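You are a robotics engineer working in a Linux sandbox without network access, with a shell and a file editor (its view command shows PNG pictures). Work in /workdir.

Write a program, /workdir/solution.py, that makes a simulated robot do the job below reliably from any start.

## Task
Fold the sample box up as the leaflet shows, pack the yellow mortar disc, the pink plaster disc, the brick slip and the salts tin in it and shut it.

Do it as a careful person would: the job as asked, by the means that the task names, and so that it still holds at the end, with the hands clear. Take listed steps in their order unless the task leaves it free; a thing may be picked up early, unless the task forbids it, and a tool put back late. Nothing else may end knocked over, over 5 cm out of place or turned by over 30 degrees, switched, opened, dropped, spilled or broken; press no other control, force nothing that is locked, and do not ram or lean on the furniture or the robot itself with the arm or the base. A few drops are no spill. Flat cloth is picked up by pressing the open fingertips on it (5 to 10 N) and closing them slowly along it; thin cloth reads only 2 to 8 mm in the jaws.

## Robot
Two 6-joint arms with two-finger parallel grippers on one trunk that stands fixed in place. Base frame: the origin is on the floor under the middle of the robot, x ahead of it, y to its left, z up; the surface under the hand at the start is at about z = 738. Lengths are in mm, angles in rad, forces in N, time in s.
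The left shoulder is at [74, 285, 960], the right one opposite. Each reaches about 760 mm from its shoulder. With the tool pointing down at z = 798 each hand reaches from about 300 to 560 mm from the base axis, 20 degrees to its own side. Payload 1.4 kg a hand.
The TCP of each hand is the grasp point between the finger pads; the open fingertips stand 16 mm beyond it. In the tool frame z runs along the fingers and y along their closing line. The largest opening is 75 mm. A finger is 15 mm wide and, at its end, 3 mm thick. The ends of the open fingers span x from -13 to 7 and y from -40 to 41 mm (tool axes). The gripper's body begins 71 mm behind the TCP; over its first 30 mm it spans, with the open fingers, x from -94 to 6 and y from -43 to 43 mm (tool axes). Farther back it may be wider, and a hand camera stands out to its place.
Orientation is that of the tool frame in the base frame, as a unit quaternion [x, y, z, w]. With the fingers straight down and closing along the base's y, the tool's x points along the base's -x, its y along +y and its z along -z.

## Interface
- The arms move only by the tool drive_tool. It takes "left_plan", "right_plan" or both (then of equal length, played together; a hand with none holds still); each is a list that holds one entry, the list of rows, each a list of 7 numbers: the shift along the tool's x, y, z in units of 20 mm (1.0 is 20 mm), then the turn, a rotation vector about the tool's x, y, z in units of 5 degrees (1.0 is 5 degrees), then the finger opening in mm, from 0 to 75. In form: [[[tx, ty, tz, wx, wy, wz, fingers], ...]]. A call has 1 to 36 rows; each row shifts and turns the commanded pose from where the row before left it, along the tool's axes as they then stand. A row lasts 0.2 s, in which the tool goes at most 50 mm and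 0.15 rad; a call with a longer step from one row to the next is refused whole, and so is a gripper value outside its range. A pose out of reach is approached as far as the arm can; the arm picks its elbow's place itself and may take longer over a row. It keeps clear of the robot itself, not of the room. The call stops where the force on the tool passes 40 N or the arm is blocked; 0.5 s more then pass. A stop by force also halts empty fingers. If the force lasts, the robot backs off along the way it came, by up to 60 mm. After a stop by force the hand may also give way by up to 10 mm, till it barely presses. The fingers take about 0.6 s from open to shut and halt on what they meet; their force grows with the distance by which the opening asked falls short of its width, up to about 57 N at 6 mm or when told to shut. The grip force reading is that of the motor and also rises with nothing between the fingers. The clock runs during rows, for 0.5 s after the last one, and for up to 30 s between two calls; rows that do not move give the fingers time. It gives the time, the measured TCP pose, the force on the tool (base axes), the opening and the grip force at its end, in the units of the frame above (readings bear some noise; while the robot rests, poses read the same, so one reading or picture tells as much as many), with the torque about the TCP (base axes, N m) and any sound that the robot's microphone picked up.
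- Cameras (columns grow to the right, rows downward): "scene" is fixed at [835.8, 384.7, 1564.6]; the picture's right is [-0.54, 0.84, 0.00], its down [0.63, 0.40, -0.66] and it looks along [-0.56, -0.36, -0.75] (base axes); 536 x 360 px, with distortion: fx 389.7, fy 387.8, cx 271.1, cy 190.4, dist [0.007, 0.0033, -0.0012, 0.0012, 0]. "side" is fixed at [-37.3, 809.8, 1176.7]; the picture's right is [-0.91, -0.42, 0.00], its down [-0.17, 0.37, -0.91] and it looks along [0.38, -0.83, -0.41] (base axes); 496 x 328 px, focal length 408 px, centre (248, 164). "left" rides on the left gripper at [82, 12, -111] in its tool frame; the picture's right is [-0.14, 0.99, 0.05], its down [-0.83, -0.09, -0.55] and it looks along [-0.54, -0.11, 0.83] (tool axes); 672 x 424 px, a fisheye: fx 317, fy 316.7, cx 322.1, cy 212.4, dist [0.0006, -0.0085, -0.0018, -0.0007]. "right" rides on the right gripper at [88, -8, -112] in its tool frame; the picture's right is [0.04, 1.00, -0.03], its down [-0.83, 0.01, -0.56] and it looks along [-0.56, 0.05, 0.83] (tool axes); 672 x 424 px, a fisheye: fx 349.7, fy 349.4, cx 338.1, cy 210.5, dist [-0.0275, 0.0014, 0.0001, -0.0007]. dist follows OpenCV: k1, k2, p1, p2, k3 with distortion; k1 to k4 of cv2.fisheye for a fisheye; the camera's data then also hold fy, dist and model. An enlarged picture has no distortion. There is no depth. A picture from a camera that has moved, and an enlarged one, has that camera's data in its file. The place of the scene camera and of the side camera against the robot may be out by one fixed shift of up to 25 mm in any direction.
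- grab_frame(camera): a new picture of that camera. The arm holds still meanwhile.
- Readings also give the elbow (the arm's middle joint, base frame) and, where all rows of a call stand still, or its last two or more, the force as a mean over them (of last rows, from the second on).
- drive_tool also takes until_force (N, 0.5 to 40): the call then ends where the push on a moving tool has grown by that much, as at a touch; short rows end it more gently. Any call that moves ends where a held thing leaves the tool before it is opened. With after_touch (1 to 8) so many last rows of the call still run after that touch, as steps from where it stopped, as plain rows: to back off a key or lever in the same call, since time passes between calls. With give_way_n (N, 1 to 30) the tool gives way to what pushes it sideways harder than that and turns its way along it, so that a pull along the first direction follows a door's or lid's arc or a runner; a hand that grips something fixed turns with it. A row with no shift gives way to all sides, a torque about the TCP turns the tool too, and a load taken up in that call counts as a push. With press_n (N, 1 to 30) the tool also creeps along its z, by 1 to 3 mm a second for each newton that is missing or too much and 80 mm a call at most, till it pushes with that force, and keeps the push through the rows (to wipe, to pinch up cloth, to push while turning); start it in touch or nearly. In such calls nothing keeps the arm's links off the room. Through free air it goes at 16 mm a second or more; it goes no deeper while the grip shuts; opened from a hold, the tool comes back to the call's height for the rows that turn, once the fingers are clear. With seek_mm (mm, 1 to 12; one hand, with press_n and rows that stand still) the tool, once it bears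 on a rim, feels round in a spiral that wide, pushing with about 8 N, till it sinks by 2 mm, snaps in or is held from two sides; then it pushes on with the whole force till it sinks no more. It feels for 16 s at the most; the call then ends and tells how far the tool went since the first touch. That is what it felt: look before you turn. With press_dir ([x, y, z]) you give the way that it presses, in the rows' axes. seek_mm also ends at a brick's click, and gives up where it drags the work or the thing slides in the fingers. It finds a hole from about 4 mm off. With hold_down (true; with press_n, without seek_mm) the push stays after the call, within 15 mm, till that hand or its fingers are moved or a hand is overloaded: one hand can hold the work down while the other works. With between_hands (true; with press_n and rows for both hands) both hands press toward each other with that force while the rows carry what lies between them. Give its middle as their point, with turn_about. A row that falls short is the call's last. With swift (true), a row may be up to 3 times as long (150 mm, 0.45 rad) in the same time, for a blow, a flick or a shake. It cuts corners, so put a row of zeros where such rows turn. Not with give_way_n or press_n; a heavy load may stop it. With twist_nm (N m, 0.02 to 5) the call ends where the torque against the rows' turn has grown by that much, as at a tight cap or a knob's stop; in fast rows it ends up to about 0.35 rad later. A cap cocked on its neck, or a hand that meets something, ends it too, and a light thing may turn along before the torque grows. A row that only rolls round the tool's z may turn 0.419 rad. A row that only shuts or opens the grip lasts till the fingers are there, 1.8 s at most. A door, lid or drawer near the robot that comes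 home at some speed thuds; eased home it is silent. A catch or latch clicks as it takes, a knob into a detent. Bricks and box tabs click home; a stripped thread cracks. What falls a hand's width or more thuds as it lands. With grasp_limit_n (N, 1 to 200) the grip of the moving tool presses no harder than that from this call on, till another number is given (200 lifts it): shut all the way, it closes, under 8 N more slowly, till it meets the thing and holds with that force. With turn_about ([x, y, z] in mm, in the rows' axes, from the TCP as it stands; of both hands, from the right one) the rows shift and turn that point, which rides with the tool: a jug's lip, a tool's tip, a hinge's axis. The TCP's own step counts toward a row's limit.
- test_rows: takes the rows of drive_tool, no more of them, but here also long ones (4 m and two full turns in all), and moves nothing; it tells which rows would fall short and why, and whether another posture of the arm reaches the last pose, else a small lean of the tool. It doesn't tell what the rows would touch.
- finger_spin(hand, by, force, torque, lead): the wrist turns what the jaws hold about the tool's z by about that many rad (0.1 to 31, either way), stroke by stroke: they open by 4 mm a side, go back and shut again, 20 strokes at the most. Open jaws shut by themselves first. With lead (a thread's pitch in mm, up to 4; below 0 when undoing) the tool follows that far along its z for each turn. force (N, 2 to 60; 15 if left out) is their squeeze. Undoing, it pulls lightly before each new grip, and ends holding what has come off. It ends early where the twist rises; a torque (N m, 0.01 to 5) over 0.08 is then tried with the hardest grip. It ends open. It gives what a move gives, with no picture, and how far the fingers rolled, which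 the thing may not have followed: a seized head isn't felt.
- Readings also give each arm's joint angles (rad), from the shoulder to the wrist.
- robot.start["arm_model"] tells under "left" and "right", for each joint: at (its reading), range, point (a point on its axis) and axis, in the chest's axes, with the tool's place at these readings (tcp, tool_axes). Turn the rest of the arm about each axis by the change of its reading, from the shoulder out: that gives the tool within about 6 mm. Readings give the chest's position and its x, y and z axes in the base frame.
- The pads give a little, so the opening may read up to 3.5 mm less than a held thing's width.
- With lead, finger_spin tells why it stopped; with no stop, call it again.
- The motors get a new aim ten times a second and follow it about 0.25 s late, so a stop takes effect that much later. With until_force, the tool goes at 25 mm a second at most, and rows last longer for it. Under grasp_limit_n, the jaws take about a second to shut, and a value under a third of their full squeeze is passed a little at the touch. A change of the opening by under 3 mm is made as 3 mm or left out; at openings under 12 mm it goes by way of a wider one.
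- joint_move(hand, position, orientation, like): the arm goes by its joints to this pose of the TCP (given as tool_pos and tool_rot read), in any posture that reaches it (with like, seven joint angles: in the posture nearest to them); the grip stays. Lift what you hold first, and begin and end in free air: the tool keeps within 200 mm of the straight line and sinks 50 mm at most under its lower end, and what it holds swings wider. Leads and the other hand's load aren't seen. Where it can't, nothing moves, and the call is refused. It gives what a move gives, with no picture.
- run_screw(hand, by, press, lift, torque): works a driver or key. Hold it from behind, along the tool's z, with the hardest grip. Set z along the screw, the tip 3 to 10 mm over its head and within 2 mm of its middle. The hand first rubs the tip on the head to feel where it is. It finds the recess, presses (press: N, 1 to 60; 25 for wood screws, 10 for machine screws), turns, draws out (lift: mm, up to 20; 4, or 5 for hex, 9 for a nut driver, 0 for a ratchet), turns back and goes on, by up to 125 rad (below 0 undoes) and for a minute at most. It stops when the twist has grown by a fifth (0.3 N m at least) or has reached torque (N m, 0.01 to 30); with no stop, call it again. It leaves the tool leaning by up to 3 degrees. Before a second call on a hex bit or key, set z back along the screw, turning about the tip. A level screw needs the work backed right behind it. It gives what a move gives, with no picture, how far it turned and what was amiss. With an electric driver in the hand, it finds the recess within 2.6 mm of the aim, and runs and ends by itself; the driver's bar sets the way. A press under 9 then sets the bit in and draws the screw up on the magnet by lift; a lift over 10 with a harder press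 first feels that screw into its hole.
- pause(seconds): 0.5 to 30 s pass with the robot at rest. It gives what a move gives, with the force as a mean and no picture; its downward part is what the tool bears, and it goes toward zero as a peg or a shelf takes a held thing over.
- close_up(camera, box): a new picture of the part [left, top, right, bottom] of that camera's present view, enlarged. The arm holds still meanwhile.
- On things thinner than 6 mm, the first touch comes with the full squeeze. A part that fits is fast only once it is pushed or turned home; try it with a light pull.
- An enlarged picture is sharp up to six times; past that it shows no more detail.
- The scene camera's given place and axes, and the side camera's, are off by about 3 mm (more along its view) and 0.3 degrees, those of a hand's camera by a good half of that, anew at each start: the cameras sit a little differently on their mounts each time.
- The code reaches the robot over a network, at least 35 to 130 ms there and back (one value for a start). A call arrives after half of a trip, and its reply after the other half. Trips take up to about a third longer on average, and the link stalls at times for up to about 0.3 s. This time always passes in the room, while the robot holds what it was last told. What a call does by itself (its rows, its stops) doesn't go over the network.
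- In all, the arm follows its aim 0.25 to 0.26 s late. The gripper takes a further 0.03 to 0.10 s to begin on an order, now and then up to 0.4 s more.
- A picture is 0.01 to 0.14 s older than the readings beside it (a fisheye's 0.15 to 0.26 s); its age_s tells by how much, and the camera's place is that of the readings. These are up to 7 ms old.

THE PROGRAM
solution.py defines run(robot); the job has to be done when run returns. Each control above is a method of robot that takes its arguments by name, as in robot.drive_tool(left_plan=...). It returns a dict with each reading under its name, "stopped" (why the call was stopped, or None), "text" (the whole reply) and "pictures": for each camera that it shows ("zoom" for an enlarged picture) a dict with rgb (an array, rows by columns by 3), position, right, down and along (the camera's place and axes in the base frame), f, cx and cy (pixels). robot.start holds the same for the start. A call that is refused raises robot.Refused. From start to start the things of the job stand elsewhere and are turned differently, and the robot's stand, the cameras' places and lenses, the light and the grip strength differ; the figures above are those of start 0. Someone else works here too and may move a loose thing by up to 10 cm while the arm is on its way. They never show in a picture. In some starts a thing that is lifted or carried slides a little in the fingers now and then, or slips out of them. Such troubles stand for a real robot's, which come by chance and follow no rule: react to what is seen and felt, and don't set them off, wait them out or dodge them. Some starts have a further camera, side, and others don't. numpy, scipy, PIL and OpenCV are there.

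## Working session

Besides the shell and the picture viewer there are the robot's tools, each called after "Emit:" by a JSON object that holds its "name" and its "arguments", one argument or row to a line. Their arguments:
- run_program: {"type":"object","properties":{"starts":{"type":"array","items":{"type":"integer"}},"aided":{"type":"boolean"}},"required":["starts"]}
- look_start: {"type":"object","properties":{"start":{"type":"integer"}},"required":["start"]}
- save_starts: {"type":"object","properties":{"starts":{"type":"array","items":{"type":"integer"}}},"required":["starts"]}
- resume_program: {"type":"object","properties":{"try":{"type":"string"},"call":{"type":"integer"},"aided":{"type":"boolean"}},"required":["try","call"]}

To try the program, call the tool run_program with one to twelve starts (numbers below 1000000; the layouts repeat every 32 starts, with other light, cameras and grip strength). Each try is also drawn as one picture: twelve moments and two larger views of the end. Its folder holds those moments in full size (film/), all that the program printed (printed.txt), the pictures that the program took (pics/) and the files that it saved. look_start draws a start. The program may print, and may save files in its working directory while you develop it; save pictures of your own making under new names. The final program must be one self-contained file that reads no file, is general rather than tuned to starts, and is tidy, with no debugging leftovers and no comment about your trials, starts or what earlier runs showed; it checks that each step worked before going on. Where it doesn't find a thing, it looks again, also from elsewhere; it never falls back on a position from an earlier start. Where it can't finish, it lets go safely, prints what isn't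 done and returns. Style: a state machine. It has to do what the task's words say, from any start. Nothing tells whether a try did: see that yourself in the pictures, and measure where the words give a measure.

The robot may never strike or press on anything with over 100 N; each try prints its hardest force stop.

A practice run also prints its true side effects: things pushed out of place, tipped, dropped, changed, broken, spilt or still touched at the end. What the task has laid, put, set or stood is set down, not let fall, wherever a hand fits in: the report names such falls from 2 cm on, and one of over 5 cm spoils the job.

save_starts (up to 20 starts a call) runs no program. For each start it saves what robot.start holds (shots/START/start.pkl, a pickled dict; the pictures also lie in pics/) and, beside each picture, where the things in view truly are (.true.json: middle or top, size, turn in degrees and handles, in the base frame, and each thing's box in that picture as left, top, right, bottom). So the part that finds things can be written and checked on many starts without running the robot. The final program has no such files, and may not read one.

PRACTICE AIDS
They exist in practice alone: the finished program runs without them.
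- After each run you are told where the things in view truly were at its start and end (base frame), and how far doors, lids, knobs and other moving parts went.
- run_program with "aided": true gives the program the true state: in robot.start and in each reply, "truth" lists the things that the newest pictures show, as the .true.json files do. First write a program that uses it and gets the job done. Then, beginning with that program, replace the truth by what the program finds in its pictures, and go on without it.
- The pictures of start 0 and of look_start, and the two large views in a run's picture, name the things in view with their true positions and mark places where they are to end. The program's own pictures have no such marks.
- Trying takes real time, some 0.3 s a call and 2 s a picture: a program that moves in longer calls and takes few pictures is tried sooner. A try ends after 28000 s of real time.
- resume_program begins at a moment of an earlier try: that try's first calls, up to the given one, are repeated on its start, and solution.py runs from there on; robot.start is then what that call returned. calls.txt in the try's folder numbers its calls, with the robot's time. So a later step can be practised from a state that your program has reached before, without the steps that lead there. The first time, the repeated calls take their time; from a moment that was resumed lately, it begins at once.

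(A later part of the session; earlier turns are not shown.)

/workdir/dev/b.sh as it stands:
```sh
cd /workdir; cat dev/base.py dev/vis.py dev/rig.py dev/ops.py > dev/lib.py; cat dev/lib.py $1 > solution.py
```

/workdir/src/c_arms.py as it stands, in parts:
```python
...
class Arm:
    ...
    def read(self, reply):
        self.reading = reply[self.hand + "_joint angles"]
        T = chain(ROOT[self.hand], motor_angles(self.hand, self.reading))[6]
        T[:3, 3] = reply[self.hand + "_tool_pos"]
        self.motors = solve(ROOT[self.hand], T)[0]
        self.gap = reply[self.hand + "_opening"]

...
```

```bash
cd /workdir && cat b.sh && ls src dev && wc -l src/*.py && cat dev/harness.py
```

```text
#!/bin/bash
# usage: b.sh "python settings"
cd /workdir; cat src/*.py dev/harness.py > solution.py
echo "RESUME=None;UNTIL=();WATCH=();CAMS=();CHEAT=False;LIMIT=5000;MAXREC=3;$1" >> solution.py
dev:
L.py
b.sh
base.py
cam.py
ck_cal0.pkl
ck_p1.pkl
ck_p2.pkl
ck_p3.pkl
ck_p4.pkl
ck_p5.pkl
ck_p6.pkl
ck_p7.pkl
ck_s1.pkl
dry.py
dry2.py
e.py
e1.py
e2.py
e3.py
e_close.py
e_close2.py
e_over.py
e_tuck.py
e_wings.py
ed.py
fake.py
harness.py
id1.py
id2.py
id3.pkl
id3.py
id4.py
id_12.pkl
id_20.pkl
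id_23.pkl
kp.py
lib.py
m.png
m2.png
m3.png
mont.py
o0.png
o1.png
o1.txt
o2.txt
ops.py
ortho.py
p1.py
rig.py
summ.py
t.py
t1.py
t2.py
t3.py
t4.py
t4.sh
t5.py
vis.py
x.py
x_data.py
x_survey.py

src:
a_geometry.py
b_box.py
c_arms.py
d_vision.py
e_things.py
e_track.py
f_bench.py
g_plans.py
h_watch.py
i_carry.py
j_fold.py
k_job.py
   208 src/a_geometry.py
   143 src/b_box.py
   161 src/c_arms.py
   163 src/d_vision.py
   133 src/e_things.py
   108 src/e_track.py
   180 src/f_bench.py
   379 src/g_plans.py
   149 src/h_watch.py
   177 src/i_carry.py
   223 src/j_fold.py
   123 src/k_job.py
  2147 total

# ---- dev harness
import pickle,time,traceback,os,sys
np.set_printoptions(precision=1,suppress=True,linewidth=250)
NAMES={'left side':'sideL','right side':'sideR','left front ear':'front earL','right front ear':'front earR','left back ear':'back earL','right back ear':'back earR','front wall':'front','wall top':'top','inner wall':'inner','back wall':'back','lid':'lid','lid flap':'flap','left lid wing':'wingL','right lid wing':'wingR'}
def short(n): return n.replace('front ear','fe').replace('back ear','be')
def freeze(o):
    if isinstance(o,tuple) and hasattr(o,'_fields'): return ('@nt',type(o).__name__,[freeze(x) for x in o])
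    if isinstance(o,(Arm,Box,Table)): return ('@ob',type(o).__name__,freeze(o.__dict__))
    if type(o) is dict: return {k:freeze(v) for k,v in o.items()}
    return o
def thaw(o):
    if type(o) is tuple and len(o)==3 and isinstance(o[0],str) and o[0]=='@nt': return globals()[o[1]](*[thaw(x) for x in o[2]])
    if type(o) is tuple and len(o)==3 and isinstance(o[0],str) and o[0]=='@ob':
        c=globals()[o[1]];d=thaw(o[2])
        if c is Box: x=Box(d['size'],d['pose']);x.angles=dict(d['angles']);return x
        x=c.__new__(c);x.__dict__.update(d);return x
    if type(o) is dict: return {k:thaw(v) for k,v in o.items()}
    return o
class Debug(Job):
    n=0;G=None
    def setup(s): s.truth={};s.ang={};s.shown={};s.fresh=set()
    def call(s,name,**kw):
        r=Job.call(s,name,**kw);s.n+=1
        for t in r.get('truth',[]):
            s.truth[t['name']]=t
            if t['name'][11:] in NAMES: s.ang[NAMES[t['name'][11:]]]=t['now'];s.fresh.add(NAMES[t['name'][11:]])
            else: s.fresh.add(t['name'])
        if r.get('heard'): s.log('heard',r['heard'])
        s.clock=r.get('clock',getattr(s,'clock',0));return r
    def log(s,*a): print(s.n,*a,file=LOG,flush=True)
    def tpose(s):
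        t=s.truth['sample box'];c=np.array(t['centre']);yaw=t['yaw']
        return tr(*c)@rz(yaw)
    def changes(s):
        d=' '.join(f'{short(k)}={v:.0f}' for k,v in s.ang.items() if abs(v-s.shown.get(k,0))>1.5);s.shown.update({k:v for k,v in s.ang.items() if abs(v-s.shown.get(k,0))>1.5})
        if s.G is not None:
            E=inv(s.box.pose)@s.G@s.tpose();e=np.r_[E[:2,3],yaw_of(E)]
            if abs(e).max()>3: d+=f' box{e.round()}'
            if s.truth['sample box']['tilt']>2: d+=f" tilt{s.truth['sample box']['tilt']}"
        return d
    def move(s,ways,**kw):
        try: Job.move(s,ways,**kw)
        finally:
            f=sys._getframe(1)
            if f.f_code.co_name in WATCH:
                for h in ([*ways][:1] if not CAMS else CAMS): s.call('grab_frame',camera=h)
            s.log(f' {f.f_code.co_name}+{f.f_lineno-f.f_code.co_firstlineno}',*[f'{h[0]}{s.where(h,kw.get("point",TIP)).round().astype(int)} e{(s.where(h)-apply(s.aimed(h),TIP)).round().astype(int)} o{s.arms[h].gap:.0f}' for h in ways],s.changes())
    def plan(s,step,**kw):
        t=time.time();p=Job.plan(s,step,**kw);s.log(f'plan {p.worth:.1f} {p.work.hand}',p.pose[:2,3].round(),round(yaw_of(p.pose)),'here' if p.pose is s.box.pose else 'MOVE',f'{time.time()-t:.0f}s');return p
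    def fit_blank(s,*a):
        Job.fit_blank(s,*a)
        s.log('size',s.box.size,s.box.pose[:3,3],round(yaw_of(s.box.pose)),{k[:5]:v.pose[:2,3].round() for k,v in s.samples.items()})
        if 'sample box' in s.truth: s.G=s.box.pose@inv(s.tpose())
    def look(s,hands=HANDS):
        s.call('pause',seconds=0.5);s.fresh=set()
        return [View(s.call('grab_frame',camera=h)['pictures'][h],h,s.arms) for h in hands]
    def keep(s,kind,views,**kw):
        V=[{**{k:v.__dict__[k] for k in ('state','lens','bracket')},'arm':v.arm.hand,'rgb':cv2.imencode('.jpg',v.rgb,[1,97])[1],'blocked':cv2.imencode('.png',v.blocked)[1]} for v in views]
        pickle.dump(dict(kind=kind,n=s.n,views=V,arms=freeze(s.arms),box=freeze(s.box),samples=freeze(s.samples),ang=dict(s.ang),fresh=set(s.fresh),G=s.G,truth=dict(s.truth),**kw),DATA);DATA.flush()
    def track(s,views,names,reach):
        if names and s.G is not None and set(names)-s.fresh:
            for c in ('scene','side'):
                with suppress(Trouble): s.call('grab_frame',camera=c)
        s.keep('track',views,names=names,reach=reach);s.folds={}
        ok=Job.track(s,views,names,reach)
        s.log('track' if ok else 'LOST',s.box.pose[:2,3].round(),round(yaw_of(s.box.pose)),'q%.2f/%d'%(s.quality[0]/(s.quality[1]+1),s.quality[1]),*[f'{short(k)}:{v:.0f}'+(f'/{s.ang[k]:.0f}' if k in s.fresh else '')+(f'({s.folds[k][1]:.0f})' if k in s.folds else '') for k,v in s.box.angles.items() if k in names or k in s.fresh and abs(v-s.ang[k])>7],'|',s.changes())
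        if CHEAT:
            bad={k:v for k,v in s.ang.items() if k in s.fresh and abs(v-s.box.angles[k])>12};P=s.G@s.tpose()
            if bad or not ok or norm((P-s.box.pose)[:2,3])>8: s.log('CHEAT',bad);s.place_box(tr(*P[:2,3],s.box.pose[2,3])@rz(yaw_of(P)));s.box.angles.update(bad);ok=True
        return ok
    def samples_in(s,views,names,middle,reach):
        if len(views)<5: s.keep('samples',views,names=list(names),middle=middle,reach=reach)
        f=Job.samples_in(s,views,names,middle,reach)
        s.log('samples',*[f"{k[:5]} {f[k].pose[:2,3].round() if k in f else None}"+(f"/{apply(s.G,s.truth[k]['centre'])[:2].round()}" if k in s.truth and s.G is not None else '') for k in names]);return f
def run(robot):
    global LOG,DATA
    LOG=open('log.txt','w');DATA=open('data.pkl','wb');S={};j=Debug(robot);j.setup();t0=time.time()
    if RESUME:
        j.__dict__.update(thaw(pickle.loads(pickle.load(open(f'/workdir/runs/{RESUME[0]}/snap.pkl','rb'))[RESUME[1]])));j.tries=Counter()
    try:
        if 'EXP' in globals(): EXP(j)
        while j.state not in ('done',*UNTIL) and time.time()-t0<LIMIT:
            S[j.n]=pickle.dumps(freeze({k:v for k,v in j.__dict__.items() if k!='robot'}));pickle.dump(S,open('snap.pkl','wb'))
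            j.log(f'=== {j.state} t={getattr(j,"clock",0):.0f} real={time.time()-t0:.0f}');j.advance()
            if j.tries['recovering']>=MAXREC and j.state!='recover': break
    except Exception: print(repr(sys.exc_info()[1])[:200],[f'{f.name}:{f.lineno}' for f in traceback.extract_tb(sys.exc_info()[2])][2:])
    print(j.n,j.state,f'real={time.time()-t0:.0f}',dict((k[-12:],v) for k,v in j.tries.items() if v>1))
_print=print
def print(*a,**k):
    _print(*a,**k)
    if 'file' not in k: _print('!!',*a,file=LOG,flush=True)
```

```bash
cd /workdir && cat src/k_job.py
```

```text
# --------------------------------------------------------------------------
# The state machine
# --------------------------------------------------------------------------

class GiveUp(Exception):
    """A step has been tried too often."""


class Job(Folder):
    """Each state looks at what is still to be done, does one thing of it and names the next state."""

    def __init__(self, robot):
        super().__init__(robot)
        self.tries = Counter()
        self.state = "survey"
        self.unsure = []

    def attempt(self, what, limit=4, panels=()):
        """Count one more try; the panels are those whose angles it may change."""
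        self.tries[what] += 1
        self.unsure = list(panels)
        if self.tries[what] > limit:
            raise GiveUp(f"{what} failed {limit} times")
        return self.tries[what]

    def survey(self):
        self.attempt("finding the box")
        self.find_all()
        return "sides"

    def flanges(self, names, goal):
        """Fold one of the panels that lean out too far. Tells whether there was one."""
        names = [name for name in names if self.box.angles[name] < 88 - 3 * self.tries["folding the " + name]]
        if names:
            name = self.handiest(names, flange_step)
            self.fold_flange(name, goal + 4 * self.attempt("folding the " + name, 5, self.box.family(name)))
            self.observe(self.unsure)
        return bool(names)

    def sides(self):
        return "sides" if self.flanges(("sideL", "sideR"), 160) else "ears"

    def ears(self):
        names = [name for name, angle in self.box.angles.items() if "ear" in name and angle < 80]
        if not names:
            return "front"
        name = self.handiest(names, ear_step)
        self.fold_ear(name, 160 + 5 * self.attempt("folding the " + name, 4, self.box.family(self.box.panels[name].parent)))
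        self.observe(self.unsure)
        return "ears"

    def front(self):
        self.attempt("locking the front wall", 4, self.box.family("front"))
        locked = self.roll_front()
        if locked:
            self.box.angles.update(front=90, top=85, inner=95)
        self.observe(() if locked else self.unsure)
        return "back" if locked else "front"

    def back(self):
        self.attempt("creasing the back wall", 4, ("back", "lid", "flap"))
        self.crease_back()
        self.observe(self.unsure)
        return "wings"

    def wings(self):
        return "wings" if self.flanges(("wingL", "wingR"), 160) else "line_up"

    def line_up(self):
        self.attempt("placing the box", 8)
        plan = self.plan(shut_step(self.box), content=self.tries["placing the box"] > 1)
        if plan.pose is self.box.pose:
            return "pack"
        self.drag(plan)
        return "line_up"

    def pack(self):
        loose = [name for name in sorted(TINTS, key=BRICK.__ne__) if not self.is_packed(name)]
        if not loose:
            return "shut"
        self.attempt("packing", 16)
        for name in loose:
            if name not in self.samples:
                self.seek(name)
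            if self.carry(name, *self.berths(name)):
                self.observe()
                return "pack"
        if not any(self.set_aside(name, *self.footprint(self.box.pose)) for name in loose):
            self.draw_near(loose[0])
        return "pack"

    def shut(self):
        self.attempt("shutting the lid", 3, ("back", "lid", "flap"))
        self.shut_lid()
        self.box.angles.update(back=90, lid=90, flap=90)
        self.observe(self.unsure)
        return "finish"

    def finish(self):
        self.park()
        return "done"

    def recover(self):
        self.attempt("recovering", 20, self.unsure)
        for hand in HANDS:
            self.let_go(hand)
        if self.box:
            self.observe(self.unsure, 40)
        return self.interrupted

    def advance(self):
        try:
            self.state = getattr(self, self.state)()
        except Trouble as trouble:
            print(f"{self.state}: {trouble}")
            if self.state != "recover":
                self.interrupted, self.state = self.state, "recover"


def run(robot):
    job = Job(robot)
    while job.state != "done":
        job.advance()
```

```bash
cd /workdir && ./b.sh "CHEAT=True;MAXREC=4;LIMIT=2400" && python3 -c "import ast;ast.parse(open('solution.py').read())" && cat src/a_geometry.py src/b_box.py src/c_arms.py
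```

```text
"""Fold the sample box, pack the four samples in it and shut it.

Lengths are in mm, angles in degrees, forces in N; poses are 4x4 matrices.
The box frame lies in the middle of the box's floor, y towards the lid, z up.
"""
from collections import Counter, namedtuple
from contextlib import contextmanager, suppress
from itertools import product

import cv2
import numpy as np
from scipy.ndimage import map_coordinates
from scipy.sparse.csgraph import dijkstra
from scipy.spatial import KDTree
from scipy.spatial.transform import Rotation

HANDS = ("left", "right")
OTHER = {"left": "right", "right": "left"}
SIDE = {"left": 1, "right": -1}
TIP = (0.0, 0.0, 16.0)
inv = np.linalg.inv
norm = np.linalg.norm


class Trouble(Exception):
    """A step did not go as planned."""


# --------------------------------------------------------------------------
# Geometry
# --------------------------------------------------------------------------

def _turn(deg, i, j):
    a = np.radians(deg)
    T = np.zeros(np.shape(a) + (4, 4)) + np.eye(4)
    T[..., i, i] = T[..., j, j] = np.cos(a)
    T[..., j, i] = np.sin(a)
    T[..., i, j] = -np.sin(a)
    return T


def rx(deg):
    return _turn(deg, 1, 2)


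def ry(deg):
    return _turn(deg, 2, 0)


def rz(deg):
    return _turn(deg, 0, 1)


def tr(x=0.0, y=0.0, z=0.0):
    T = np.eye(4)
    T[:3, 3] = x, y, z
    return T


def rigid(v):
    """The pose with shift v[:3] and rotation vector v[3:]."""
    T = tr(*v[:3])
    T[:3, :3] = Rotation.from_rotvec(np.radians(v[3:])).as_matrix()
    return T


def turn_of(T):
    return np.degrees(Rotation.from_matrix(T[..., :3, :3]).as_rotvec())


def yaw_of(T):
    return np.degrees(np.arctan2(T[1, 0], T[0, 0]))


def wrap(deg, period=360.0):
    return (deg + period / 2) % period - period / 2


def apply(T, X):
    return (T[..., :3, :3] @ np.asarray(X, float)[..., None])[..., 0] + T[..., :3, 3]


def tool(azimuth, tilt=0.0, roll=0.0):
    """Fingers down, rolled about their axis, then tilted towards the azimuth."""
    return rz(azimuth) @ ry(-tilt) @ rz(roll) @ ry(180.0)


def at(place, turn, point=TIP):
    """The tool pose, turned as given, that puts a point of the tool at a place."""
    T = turn.copy()
    T[..., :3, 3] = np.asarray(place, float) - turn[..., :3, :3] @ np.asarray(point, float)
    return T


def between(A, B, shares, point=TIP):
    """Poses on the way from A to B, along which the point goes straight."""
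    t = np.asarray(shares, float)[:, None]
    T = np.tile(np.eye(4), (len(t), 1, 1))
    T[:, :3, :3] = A[:3, :3] @ Rotation.from_rotvec(t * np.radians(turn_of(inv(A) @ B))).as_matrix()
    return at((1 - t) * apply(A, point) + t * apply(B, point), T, point)


def block_distance(X, low, high):
    """Distance of points from an axis-parallel block, below zero inside it."""
    d = np.maximum(low - X, X - high)
    return norm(np.maximum(d, 0), axis=-1) + np.minimum(d.max(-1), 0)


# --------------------------------------------------------------------------
# The arms' build
# --------------------------------------------------------------------------

ROOT = {"left": tr(60, 300, 960), "right": tr(60, -300, 960)}
LOW = np.array([-147.8, -88.0, -88.0, -88.0, -88.0, -118.0])
HIGH = np.array([147.8, 118.0, 85.0, 88.0, 88.0, 118.0])
AXES = (2, 1, 1, 1, 2, 0)
MASSES = ((1, (0, 0, 190), 1.3), (2, (150, 0, 50), 1.0), (3, (60, 0, 30), 0.45),
          (4, (30, 0, 0), 0.4), (6, (-44, 0, -90), 0.6), (6, (70, 0, -115), 0.12))
TRUNK = ((np.array([-80, -440, 740]), np.array([166, 440, 880])),
         (np.array([-60, -50, 0]), np.array([50, 50, 1800])))


def motor_angles(hand, reading):
    """The six joints that move, from the seven that are read."""
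    s = 1 if hand == "right" else -1
    q = np.degrees(reading)
    return np.array([s * q[0], q[1], q[3] - 90, q[4], s * (90 - q[5]), s * q[6]])


def chain(root, q):
    """The frames of the six links and of the tool."""
    q = np.moveaxis(q, -1, 0)
    F = [root @ rz(q[0])]
    for step in (tr(20) @ ry(q[1]), tr(0, 0, 264) @ ry(q[2]), tr(245, 0, 60) @ ry(q[3]),
                 tr(74) @ rz(q[4]), rx(q[5]), tr(166.3, 0, -44) @ ry(90.0)):
        F.append(F[-1] @ step)
    return F


def solve(root, T):
    """Joint angles for tool poses, and how many degrees they keep from the limits."""
    T = inv(root) @ T
    w = apply(T, (-44, 0, -166.3))
    a1 = np.arctan2(w[..., 1], w[..., 0])
    M = rz(-np.degrees(a1)) @ T @ ry(-90.0)
    a5 = np.arcsin(np.clip(M[..., 1, 0], -1, 1))
    a6 = np.arctan2(-M[..., 1, 2], M[..., 1, 1])
    pitch = (np.arctan2(-M[..., 2, 0], M[..., 0, 0]) + 2) % (2 * np.pi) - 2
    r = np.hypot(w[..., 0], w[..., 1]) - 20 - 74 * np.cos(pitch)
    z = w[..., 2] + 74 * np.sin(pitch)
    upper, fore, d = 264.0, np.hypot(245, 60), np.hypot(r, z)
    bend = np.arccos(np.clip((d * d - upper ** 2 - fore ** 2) / (2 * upper * fore), -1, 1))
    a2 = np.arctan2(r, z) - np.arctan2(fore * np.sin(bend), upper + fore * np.cos(bend))
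    a3 = bend - np.arctan2(245, 60)
    q = np.degrees(np.stack([a1, a2, a3, pitch - a2 - a3, a5, a6], -1))
    return q, np.minimum(spare(q), 0.4 * (upper + fore - d))


def spare(q):
    return np.minimum(q - LOW, HIGH - q).min(-1)


def levers(F, X):
    """Joint torques (N m) for each newton along x, y and z at the point X."""
    return np.stack([np.cross(F[j][..., :3, k], X - F[j][..., :3, 3]) for j, k in enumerate(AXES)], -2) / 1000


def weight_torques(F):
    """The torques with which the joints hold the arm up."""
    return sum(9.81 * mass * levers(F, apply(F[link], middle))[..., 2] * (np.arange(6) <= link)
               for link, middle, mass in MASSES)


FINGER = np.array([(x, r - 1, z, r) for z, r, xs in (
    (12, 4, (3, -5)), (0, 4, (3, -6, -16)), (-14, 6, (1, -12, -26)), (-29, 8, (-1, -19, -37)),
    (-45, 10, (-3, -27, -52)), (-64, 13, (-6, -31, -56, -81))) for x in xs], float)
PALM = np.array([(x, y, -86, 18) for x in (-77, -44, -11) for y in (-28, 0, 28)]
                + [(-44, 0, z, 32) for z in (-112, -140, -166)]
                + [(x, 0, -122, 11) for x in (0, 20, 40, 60)] + [(92, 0, -122, 26)], float)
LIMBS = ((3, (70, 0, 62), 40), (3, (37, 0, 10), 36), (3, (0, 0, 0), 42), (2, (200, 0, 60), 36),
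         (2, (150, 0, 60), 36), (2, (100, 0, 58), 38), (2, (50, 0, 45), 42), (2, (0, 0, 0), 48),
         (1, (0, 0, 200), 44), (1, (0, 0, 135), 44))
FINGER_BALLS = 2 * len(FINGER)


def hand_balls(opening):
    """Balls (x, y, z, radius) that fill a hand, in its tool frame; the fingers come first."""
    finger = FINGER + np.multiply.outer(opening, (0, 0.5, 0, 0))[..., None, :]
    palm = np.broadcast_to(PALM, finger.shape[:-2] + PALM.shape)
    return np.concatenate([finger, finger * (1, -1, 1, 1), palm], -2)


def arm_balls(root, q, opening):
    """Middles and radii of the balls that fill an arm, in the base frame."""
    F = chain(root, q)
    balls = hand_balls(opening)
    middles = [apply(F[6][..., None, :, :], balls[..., :3])]
    middles += [apply(F[link], middle)[..., None, :] for link, middle, _ in LIMBS]
    return np.concatenate(middles, -2), np.r_[hand_balls(0.0)[:, 3], [r for _, _, r in LIMBS]]


def ball_gap(one, other):
    """The narrowest gap between two sets of balls."""
    (X, r), (Y, s) = one, other
    square = (X * X).sum(-1)[..., :, None] + (Y * Y).sum(-1)[..., None, :] - 2 * X @ np.swapaxes(Y, -1, -2)
    return (np.sqrt(np.maximum(square, 0)) - r[:, None] - s).min((-1, -2))


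# --------------------------------------------------------------------------
# The box
# --------------------------------------------------------------------------

Panel = namedtuple("Panel", "parent crease outline cut")
HALF = 1.5
PIVOT = (0.0, 80.0, 0.0)


class Box:
    """The card's panels, their fold angles and the place of the whole."""

    def __init__(self, size, pose):
        self.pose = pose
        self.resize(size)
        self.angles = dict.fromkeys(self.panels, 0.0)
        self.marks = {}
        for name, p in self.panels.items():
            counts = (norm(np.roll(p.outline, -1, 0) - p.outline, axis=1) / 6).astype(int)
            self.marks[name] = np.array([k + (i + 0.5) / counts[k] for k in p.cut for i in range(counts[k])])

    def resize(self, size):
        """Lay out the flat blank. A crease frame has y along the crease and x towards the parent."""
        self.size = np.array(size, float)
        W, D, H, front_ear, back_ear = size
        a, b = W / 2, D / 2
        f, w = b + H, H - 7.3
        L, roll, end = f + D - 11, f + 7, f + H + 5.9
        self.a, self.b, self.H, self.f, self.L, self.w, self.end = a, b, H, f, L, w, end
        tab, half = 0.6 * (a - 8), 0.09 * W
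        self.panels = {}

        def add(name, parent, crease, outline, cut):
            self.panels[name] = Panel(parent, crease, np.array(outline, float), list(cut))

        def both(points):
            return points + [(-x, y) for x, y in points[::-1]]

        add("floor", None, np.eye(4), both([(a, -b), (a, b)]), [])
        add("front", "floor", tr(0, -b) @ rz(90), both([(a, -b), (a + 1, -f)]), [0, 2])
        add("top", "front", tr(0, -f) @ rz(90), both([(a - 3, -f), (a - 3, -roll)]), [0, 2])
        add("inner", "top", tr(0, -roll) @ rz(90),
            both([(a - 3, -roll), (a - 6, -end), (tab + half + 1, -end), (tab + half - 1, -end - 3),
                  (tab - half + 1, -end - 3), (tab - half - 1, -end)]), range(11))
        add("back", "floor", tr(0, b) @ rz(-90), both([(a, b), (a, f)]), [0, 2])
        add("lid", "back", tr(0, f) @ rz(-90), both([(a - 4, f), (a - 4, L)]), [])
        add("flap", "lid", tr(0, L) @ rz(-90), both([(a - 9, L), (a - 21, L + w + 0.4)]), range(3))
        for side, s in (("L", -1), ("R", 1)):
            flip, inward, c = np.array([s, 1]), rz(90 + 90 * s), b - 3.5
            add("side" + side, "floor", tr(s * a) @ inward, flip * [(a, -c), (a + H, -c), (a + H, c), (a, c)], [1])
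            for ear, d, far in (("front ear", -1, c + 0.27 * W + front_ear), ("back ear", 1, f + back_ear)):
                add(ear + side, "side" + side, tr(s * a, d * c) @ rz(-90 * d), np.array([s, d]) * [
                    (a + 3, c), (a + 3, far), (a + H - 11.5, far), (a + H - 1.5, far - 20), (a + H - 1.5, c)], range(4))
            add("wing" + side, "lid", tr(s * (a - 5)) @ inward, flip * (np.array([
                (0, 5), (0.2 * w, 6.5), (0.43 * w, 13), (0.6 * w, 23), (0.8 * w, 37), (w, 54),
                (w, L - f - 23), (0, L - f - 5.5)]) + (a - 5, f)), range(7))

    def frames(self, changed=None):
        """For each panel, the pose that takes its points from the flat blank to their place in the box frame."""
        angles = {**self.angles, **(changed or {})}
        T = {None: np.eye(4)}
        for name, p in self.panels.items():
            T[name] = T[p.parent] @ p.crease @ ry(angles[name]) @ inv(p.crease)
        del T[None]
        return T

    def frame(self, name, changed):
        p = self.panels[name]
        T = p.crease @ ry(changed.get(name, self.angles[name])) @ inv(p.crease)
        return self.frame(p.parent, changed) @ T if p.parent else T

    def family(self, name):
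        """A panel and all that hang from it."""
        return [name] + [n for child, p in self.panels.items() if p.parent == name for n in self.family(child)]

    def flat(self, changed=None):
        """The panels that lie on the table, or that a light touch lays there."""
        return [name for name, T in self.frames(changed).items() if T[2, 2] > 0.93]

    def walls(self):
        """The walls that stand."""
        return [name for name in ("sideL", "sideR", "front") if abs(self.angles[name] - 90) < 20]

    def rim(self, name):
        """Points on a panel's cut edges and the outward directions there, on the flat blank."""
        outline, marks = self.panels[name].outline, self.marks[name]
        k = marks.astype(int)
        edge = (np.roll(outline, -1, 0) - outline)[k]
        outward = edge[:, ::-1] * (1, -1) / norm(edge, axis=1)[:, None]
        outward *= np.sign(cv2.contourArea(outline.astype(np.float32), True))
        return np.pad([outline[k] + marks[:, None] % 1 * edge, outward], ((0, 0), (0, 0), (0, 1)))

    def rims(self):
        """Points on all cut edges, each with its outward direction and its panel's normal, in the box frame."""
        found = []
        for name, T in self.frames().items():
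            X, outward = self.rim(name)
            found.append([apply(T, X), outward @ T[:3, :3].T, np.tile(T[:3, 2], (len(X), 1))])
        return np.concatenate(found, 1)

    def ridge(self, name):
        """Lines along a panel's crease; see lines."""
        panel = self.panels[name]
        ys = (panel.outline - panel.crease[:2, 3]) @ panel.crease[:2, 1]
        return np.array([[*apply(panel.crease, [(-1, y, 1), (1, y, -1)]), panel.crease[:3, 1]]
                         for y in np.arange(ys.min() + 4, ys.max(), 8)])

    def lines(self, name):
        """What a picture may show of a panel's edges: rows of a point on either face and a direction, on the flat blank."""
        X, outward = self.rim(name)
        lines = np.stack([X + (0, 0, HALF + 0.2), X - (0, 0, HALF + 0.2), np.cross(outward, (0, 0, 1))], 1)
        return np.vstack([lines, self.ridge(name)]) if self.angles[name] > 50 else lines

    def shadow(self):
        """Points on the table under the panels' outlines, in the box frame."""
        shares = np.linspace(0, 1, 8)[:, None, None]
        corners = [apply(T, np.pad(self.panels[name].outline, ((0, 0), (0, 1)))) for name, T in self.frames().items()]
        points = np.vstack([(shares * X + (1 - shares) * np.roll(X, 1, 0)).reshape(-1, 3) for X in corners]) * (1, 1, 0)
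        return points[np.unique(np.round(points / 12), axis=0, return_index=True)[1]]

    def hides(self, X, eye, names):
        """Which points lie behind the named panels, seen from the eye; all in the box frame."""
        hidden, frames = X[..., 2] < -4, self.frames()
        for name in set(names) - set(self.flat()):
            T, outline = frames[name], self.panels[name].outline
            Y, e = (X - T[:3, 3]) @ T[:3, :3], (eye - T[:3, 3]) @ T[:3, :3]
            behind = Y[..., 2] * np.sign(e[2]) < -HALF - 0.2
            Y = Y[behind]
            hit = (Y + (e - Y) * Y[:, 2:] / (Y[:, 2:] - e[2]))[:, :2]
            hidden[behind] |= ((hit > outline.min(0) - 1) & (hit < outline.max(0) + 1)).all(1)
        return hidden

    def distance(self, X, changed=None, skip=()):
        """Distance from the card of points given in the box frame."""
        d = np.full(np.shape(X)[:-1], np.inf)
        for name, T in self.frames(changed).items():
            if name not in skip:
                outline = self.panels[name].outline
                d = np.minimum(d, block_distance((X - T[:3, 3]) @ T[:3, :3],
                                                 np.r_[outline.min(0), -HALF], np.r_[outline.max(0), HALF]))
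        return d


# --------------------------------------------------------------------------
# The arms' control
# --------------------------------------------------------------------------

Track = namedtuple("Track", "joints opening torque")
FRICTION = np.array([0.24, 0.1, 0.48, 0.36, 0.55, 0.42])
FRICTION_BY_LOAD = np.array([0, 0.075, 0, 0.25, 0, 0])
SERVO_GIVE = np.degrees(1 / np.array([80, 80, 80, 10, 10, 10]))
# A command that is turned much farther than this from the tool makes the arm count as blocked.
BLOCKING_TURN = 37.0
# Rows: the joints' zero, their flex and their play, then the poses of the arm's root and of its camera.
FLAW_MEAN = np.array([[0] * 6, [0.04] * 3 + [0.23] * 3, [0.14] * 6, [0, 0, 0, 0, -0.9, 0], [0] * 6])
FLAW_SPREAD = np.array([[1, 0.6, 0.6, 2.5, 2.5, 3], [0.02] * 3 + [0.1] * 3, [0.05] * 6,
                        [5, 4, 3, 0.15, 0.4, 0.1], [1.7, 1.7, 3, 0.17, 0.17, 0.17]])


def posture(motors, load, torque, lead):
    """What decides the true joint angles: the motors' angles, their load and the side on which the play lies."""
    weight = weight_torques(chain(np.eye(4), motors))
    return np.stack([motors, weight + load, np.tanh((weight + torque) / 0.1 + lead)], -2)


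class Arm:
    """One arm: what it was told, what its motors read and where it truly is."""

    def __init__(self, hand, reply):
        self.hand = hand
        self.calibrate(np.zeros(30))
        self.read(reply)
        self.opening = float(np.clip(self.gap, 0, 75))
        self.forget()
        self.adrift = False

    def calibrate(self, flaws):
        self.flaws = flaws
        self.zero, self.flex, self.play, root, mount = FLAW_MEAN + FLAW_SPREAD * flaws.reshape(5, 6)
        self.root, self.mount = ROOT[self.hand] @ rigid(root), rigid(mount)

    def read(self, reply):
        self.reading = reply[self.hand + "_joint angles"]
        T = chain(ROOT[self.hand], motor_angles(self.hand, self.reading))[6]
        T[:3, 3] = reply[self.hand + "_tool_pos"]
        self.motors = solve(ROOT[self.hand], T)[0]
        self.gap = reply[self.hand + "_opening"]

    def forget(self):
        """Take the present posture as the one commanded."""
        self.command = self.motors
        self.lead, self.torque, self.force = np.zeros(6), np.zeros(6), np.zeros(3)
        self.adrift = True
        self.aim = self.joints()

    def state(self):
        return posture(self.motors, (self.command - self.motors) / SERVO_GIVE, self.torque, self.lead)

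    def joints(self, state=None):
        motors, load, side = np.moveaxis(self.state() if state is None else state, -2, 0)
        return motors + self.zero - self.flex * load - self.play * side

    def pose(self, state=None):
        return chain(self.root, self.joints(state))[6]

    def commands(self, track):
        """Motor commands that make up for the flaws, lead each joint by its friction and yield the torques."""
        leads, lead = [], self.lead
        for step in np.diff(track.joints, axis=0, prepend=[self.aim]):
            lead = np.clip(lead + step / 0.12, -1, 1)
            leads.append(lead)
        weight = weight_torques(chain(self.root, track.joints))
        ahead = (FRICTION + FRICTION_BY_LOAD * abs(weight)) * leads + SERVO_GIVE * track.torque
        error = self.joints(posture(track.joints, ahead / SERVO_GIVE, track.torque, leads)) - track.joints
        return track.joints - error + ahead, leads

    def reach(self, T, torque=0.0):
        """Joint angles for true tool poses, and how many degrees motors and commands keep from their limits."""
        q, margin = solve(self.root, T)
        motors = q - self.zero
        ahead = SERVO_GIVE * torque + 0 * q
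        turn = np.hypot(ahead[..., 1:4].sum(-1), ahead[..., 4])
        bend = np.minimum(q, motors + ahead)[..., 2] + 64
        return q, np.min([margin + 3, spare(motors) - 1, spare(motors + ahead) - 1, 2 * (BLOCKING_TURN - turn), bend / 2], 0)

    def balls(self):
        return arm_balls(self.root, self.aim, self.opening)


class Rig:
    """Both arms and the calls that move them."""

    def __init__(self, robot):
        self.robot = robot
        self.arms = {hand: Arm(hand, robot.start) for hand in HANDS}
        self.heard = ""

    def call(self, name, **arguments):
        try:
            reply = getattr(self.robot, name)(**arguments)
        except self.robot.Refused as refusal:
            raise Trouble(f"{name} was refused: {refusal}")
        if "left_tool_pos" in reply:
            for arm in self.arms.values():
                arm.read(reply)
        self.heard += str(reply.get("heard", ""))
        return reply

    def play(self, tracks, loose=False, **options):
        """Drive the arms through tracks of equal length; if loose, the card may slip out of the fingers meanwhile."""
        told, leads, poses = {}, {}, {}
        parts = 1
        for hand, track in tracks.items():
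            told[hand], leads[hand] = self.arms[hand].commands(track)
            if spare(told[hand]).min() < -1.5:
                raise Trouble(f"the {hand} arm would pass a joint limit")
            told[hand] = np.clip(told[hand], LOW + 0.2, HIGH - 0.2)
            poses[hand] = chain(ROOT[hand], np.vstack([self.arms[hand].command, told[hand]]))[6]
            steps = inv(poses[hand][:-1]) @ poses[hand][1:]
            parts = np.maximum(parts, np.ceil(np.maximum(norm(steps[:, :3, 3], axis=1) / 46,
                                                         norm(turn_of(steps), axis=1) / 8.2))).astype(int)
        index = np.repeat(np.arange(len(parts)), parts)
        rows = {}
        for hand, P in poses.items():
            P = np.vstack([P[:1]] + [between(A, B, np.arange(1, n + 1) / n, (0, 0, 0)) for A, B, n in zip(P, P[1:], parts)])
            steps = inv(P[:-1]) @ P[1:]
            rows[hand] = np.c_[steps[:, :3, 3] / 20, turn_of(steps) / 5, tracks[hand].opening[index]]
        for first in range(0, len(index), 36):
            reply = self.call("drive_tool", **{hand + "_plan": [r[first:first + 36].tolist()] for hand, r in rows.items()},
                              **options)
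            k = index[first:first + 36][-1]
            for hand, track in tracks.items():
                arm = self.arms[hand]
                arm.command, arm.lead = told[hand][k], leads[hand][k]
                arm.aim, arm.opening, arm.torque = (part[k] for part in track)
            if reply["stopped"]:
                aims = {hand: (arm.aim, arm.opening, arm.torque) for hand, arm in self.arms.items()}
                for arm in self.arms.values():
                    arm.forget()
                if not (loose and "held thing left" in reply["stopped"]):
                    raise Trouble(reply["stopped"])
                self.play({hand: Track(*(np.array([part] * 3) for part in aim)) for hand, aim in aims.items()})
            for hand in tracks:
                if f"{hand} hand out of reach" in reply["text"]:
                    self.arms[hand].adrift = True
                    raise Trouble(f"the {hand} hand fell short of its way")

    def regain(self, hand):
        """After a stop the commanded pose isn't known exactly: command the present one anew."""
        arm = self.arms[hand]
        if arm.adrift:
            motors = np.clip(arm.motors, LOW + 1, HIGH - 1)
            T = chain(ROOT[hand], motors)[6]
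            self.call("joint_move", hand=hand, position=T[:3, 3].tolist(), like=list(arm.reading),
                      orientation=Rotation.from_matrix(T[:3, :3]).as_quat().tolist())
            arm.forget()
            arm.command, arm.adrift = motors, False

    def look(self, hands=HANDS):
        """Pictures from the hands' cameras, once the arms are at rest."""
        self.call("pause", seconds=0.5)
        return [View(self.call("grab_frame", camera=hand)["pictures"][hand], hand, self.arms) for hand in hands]
```

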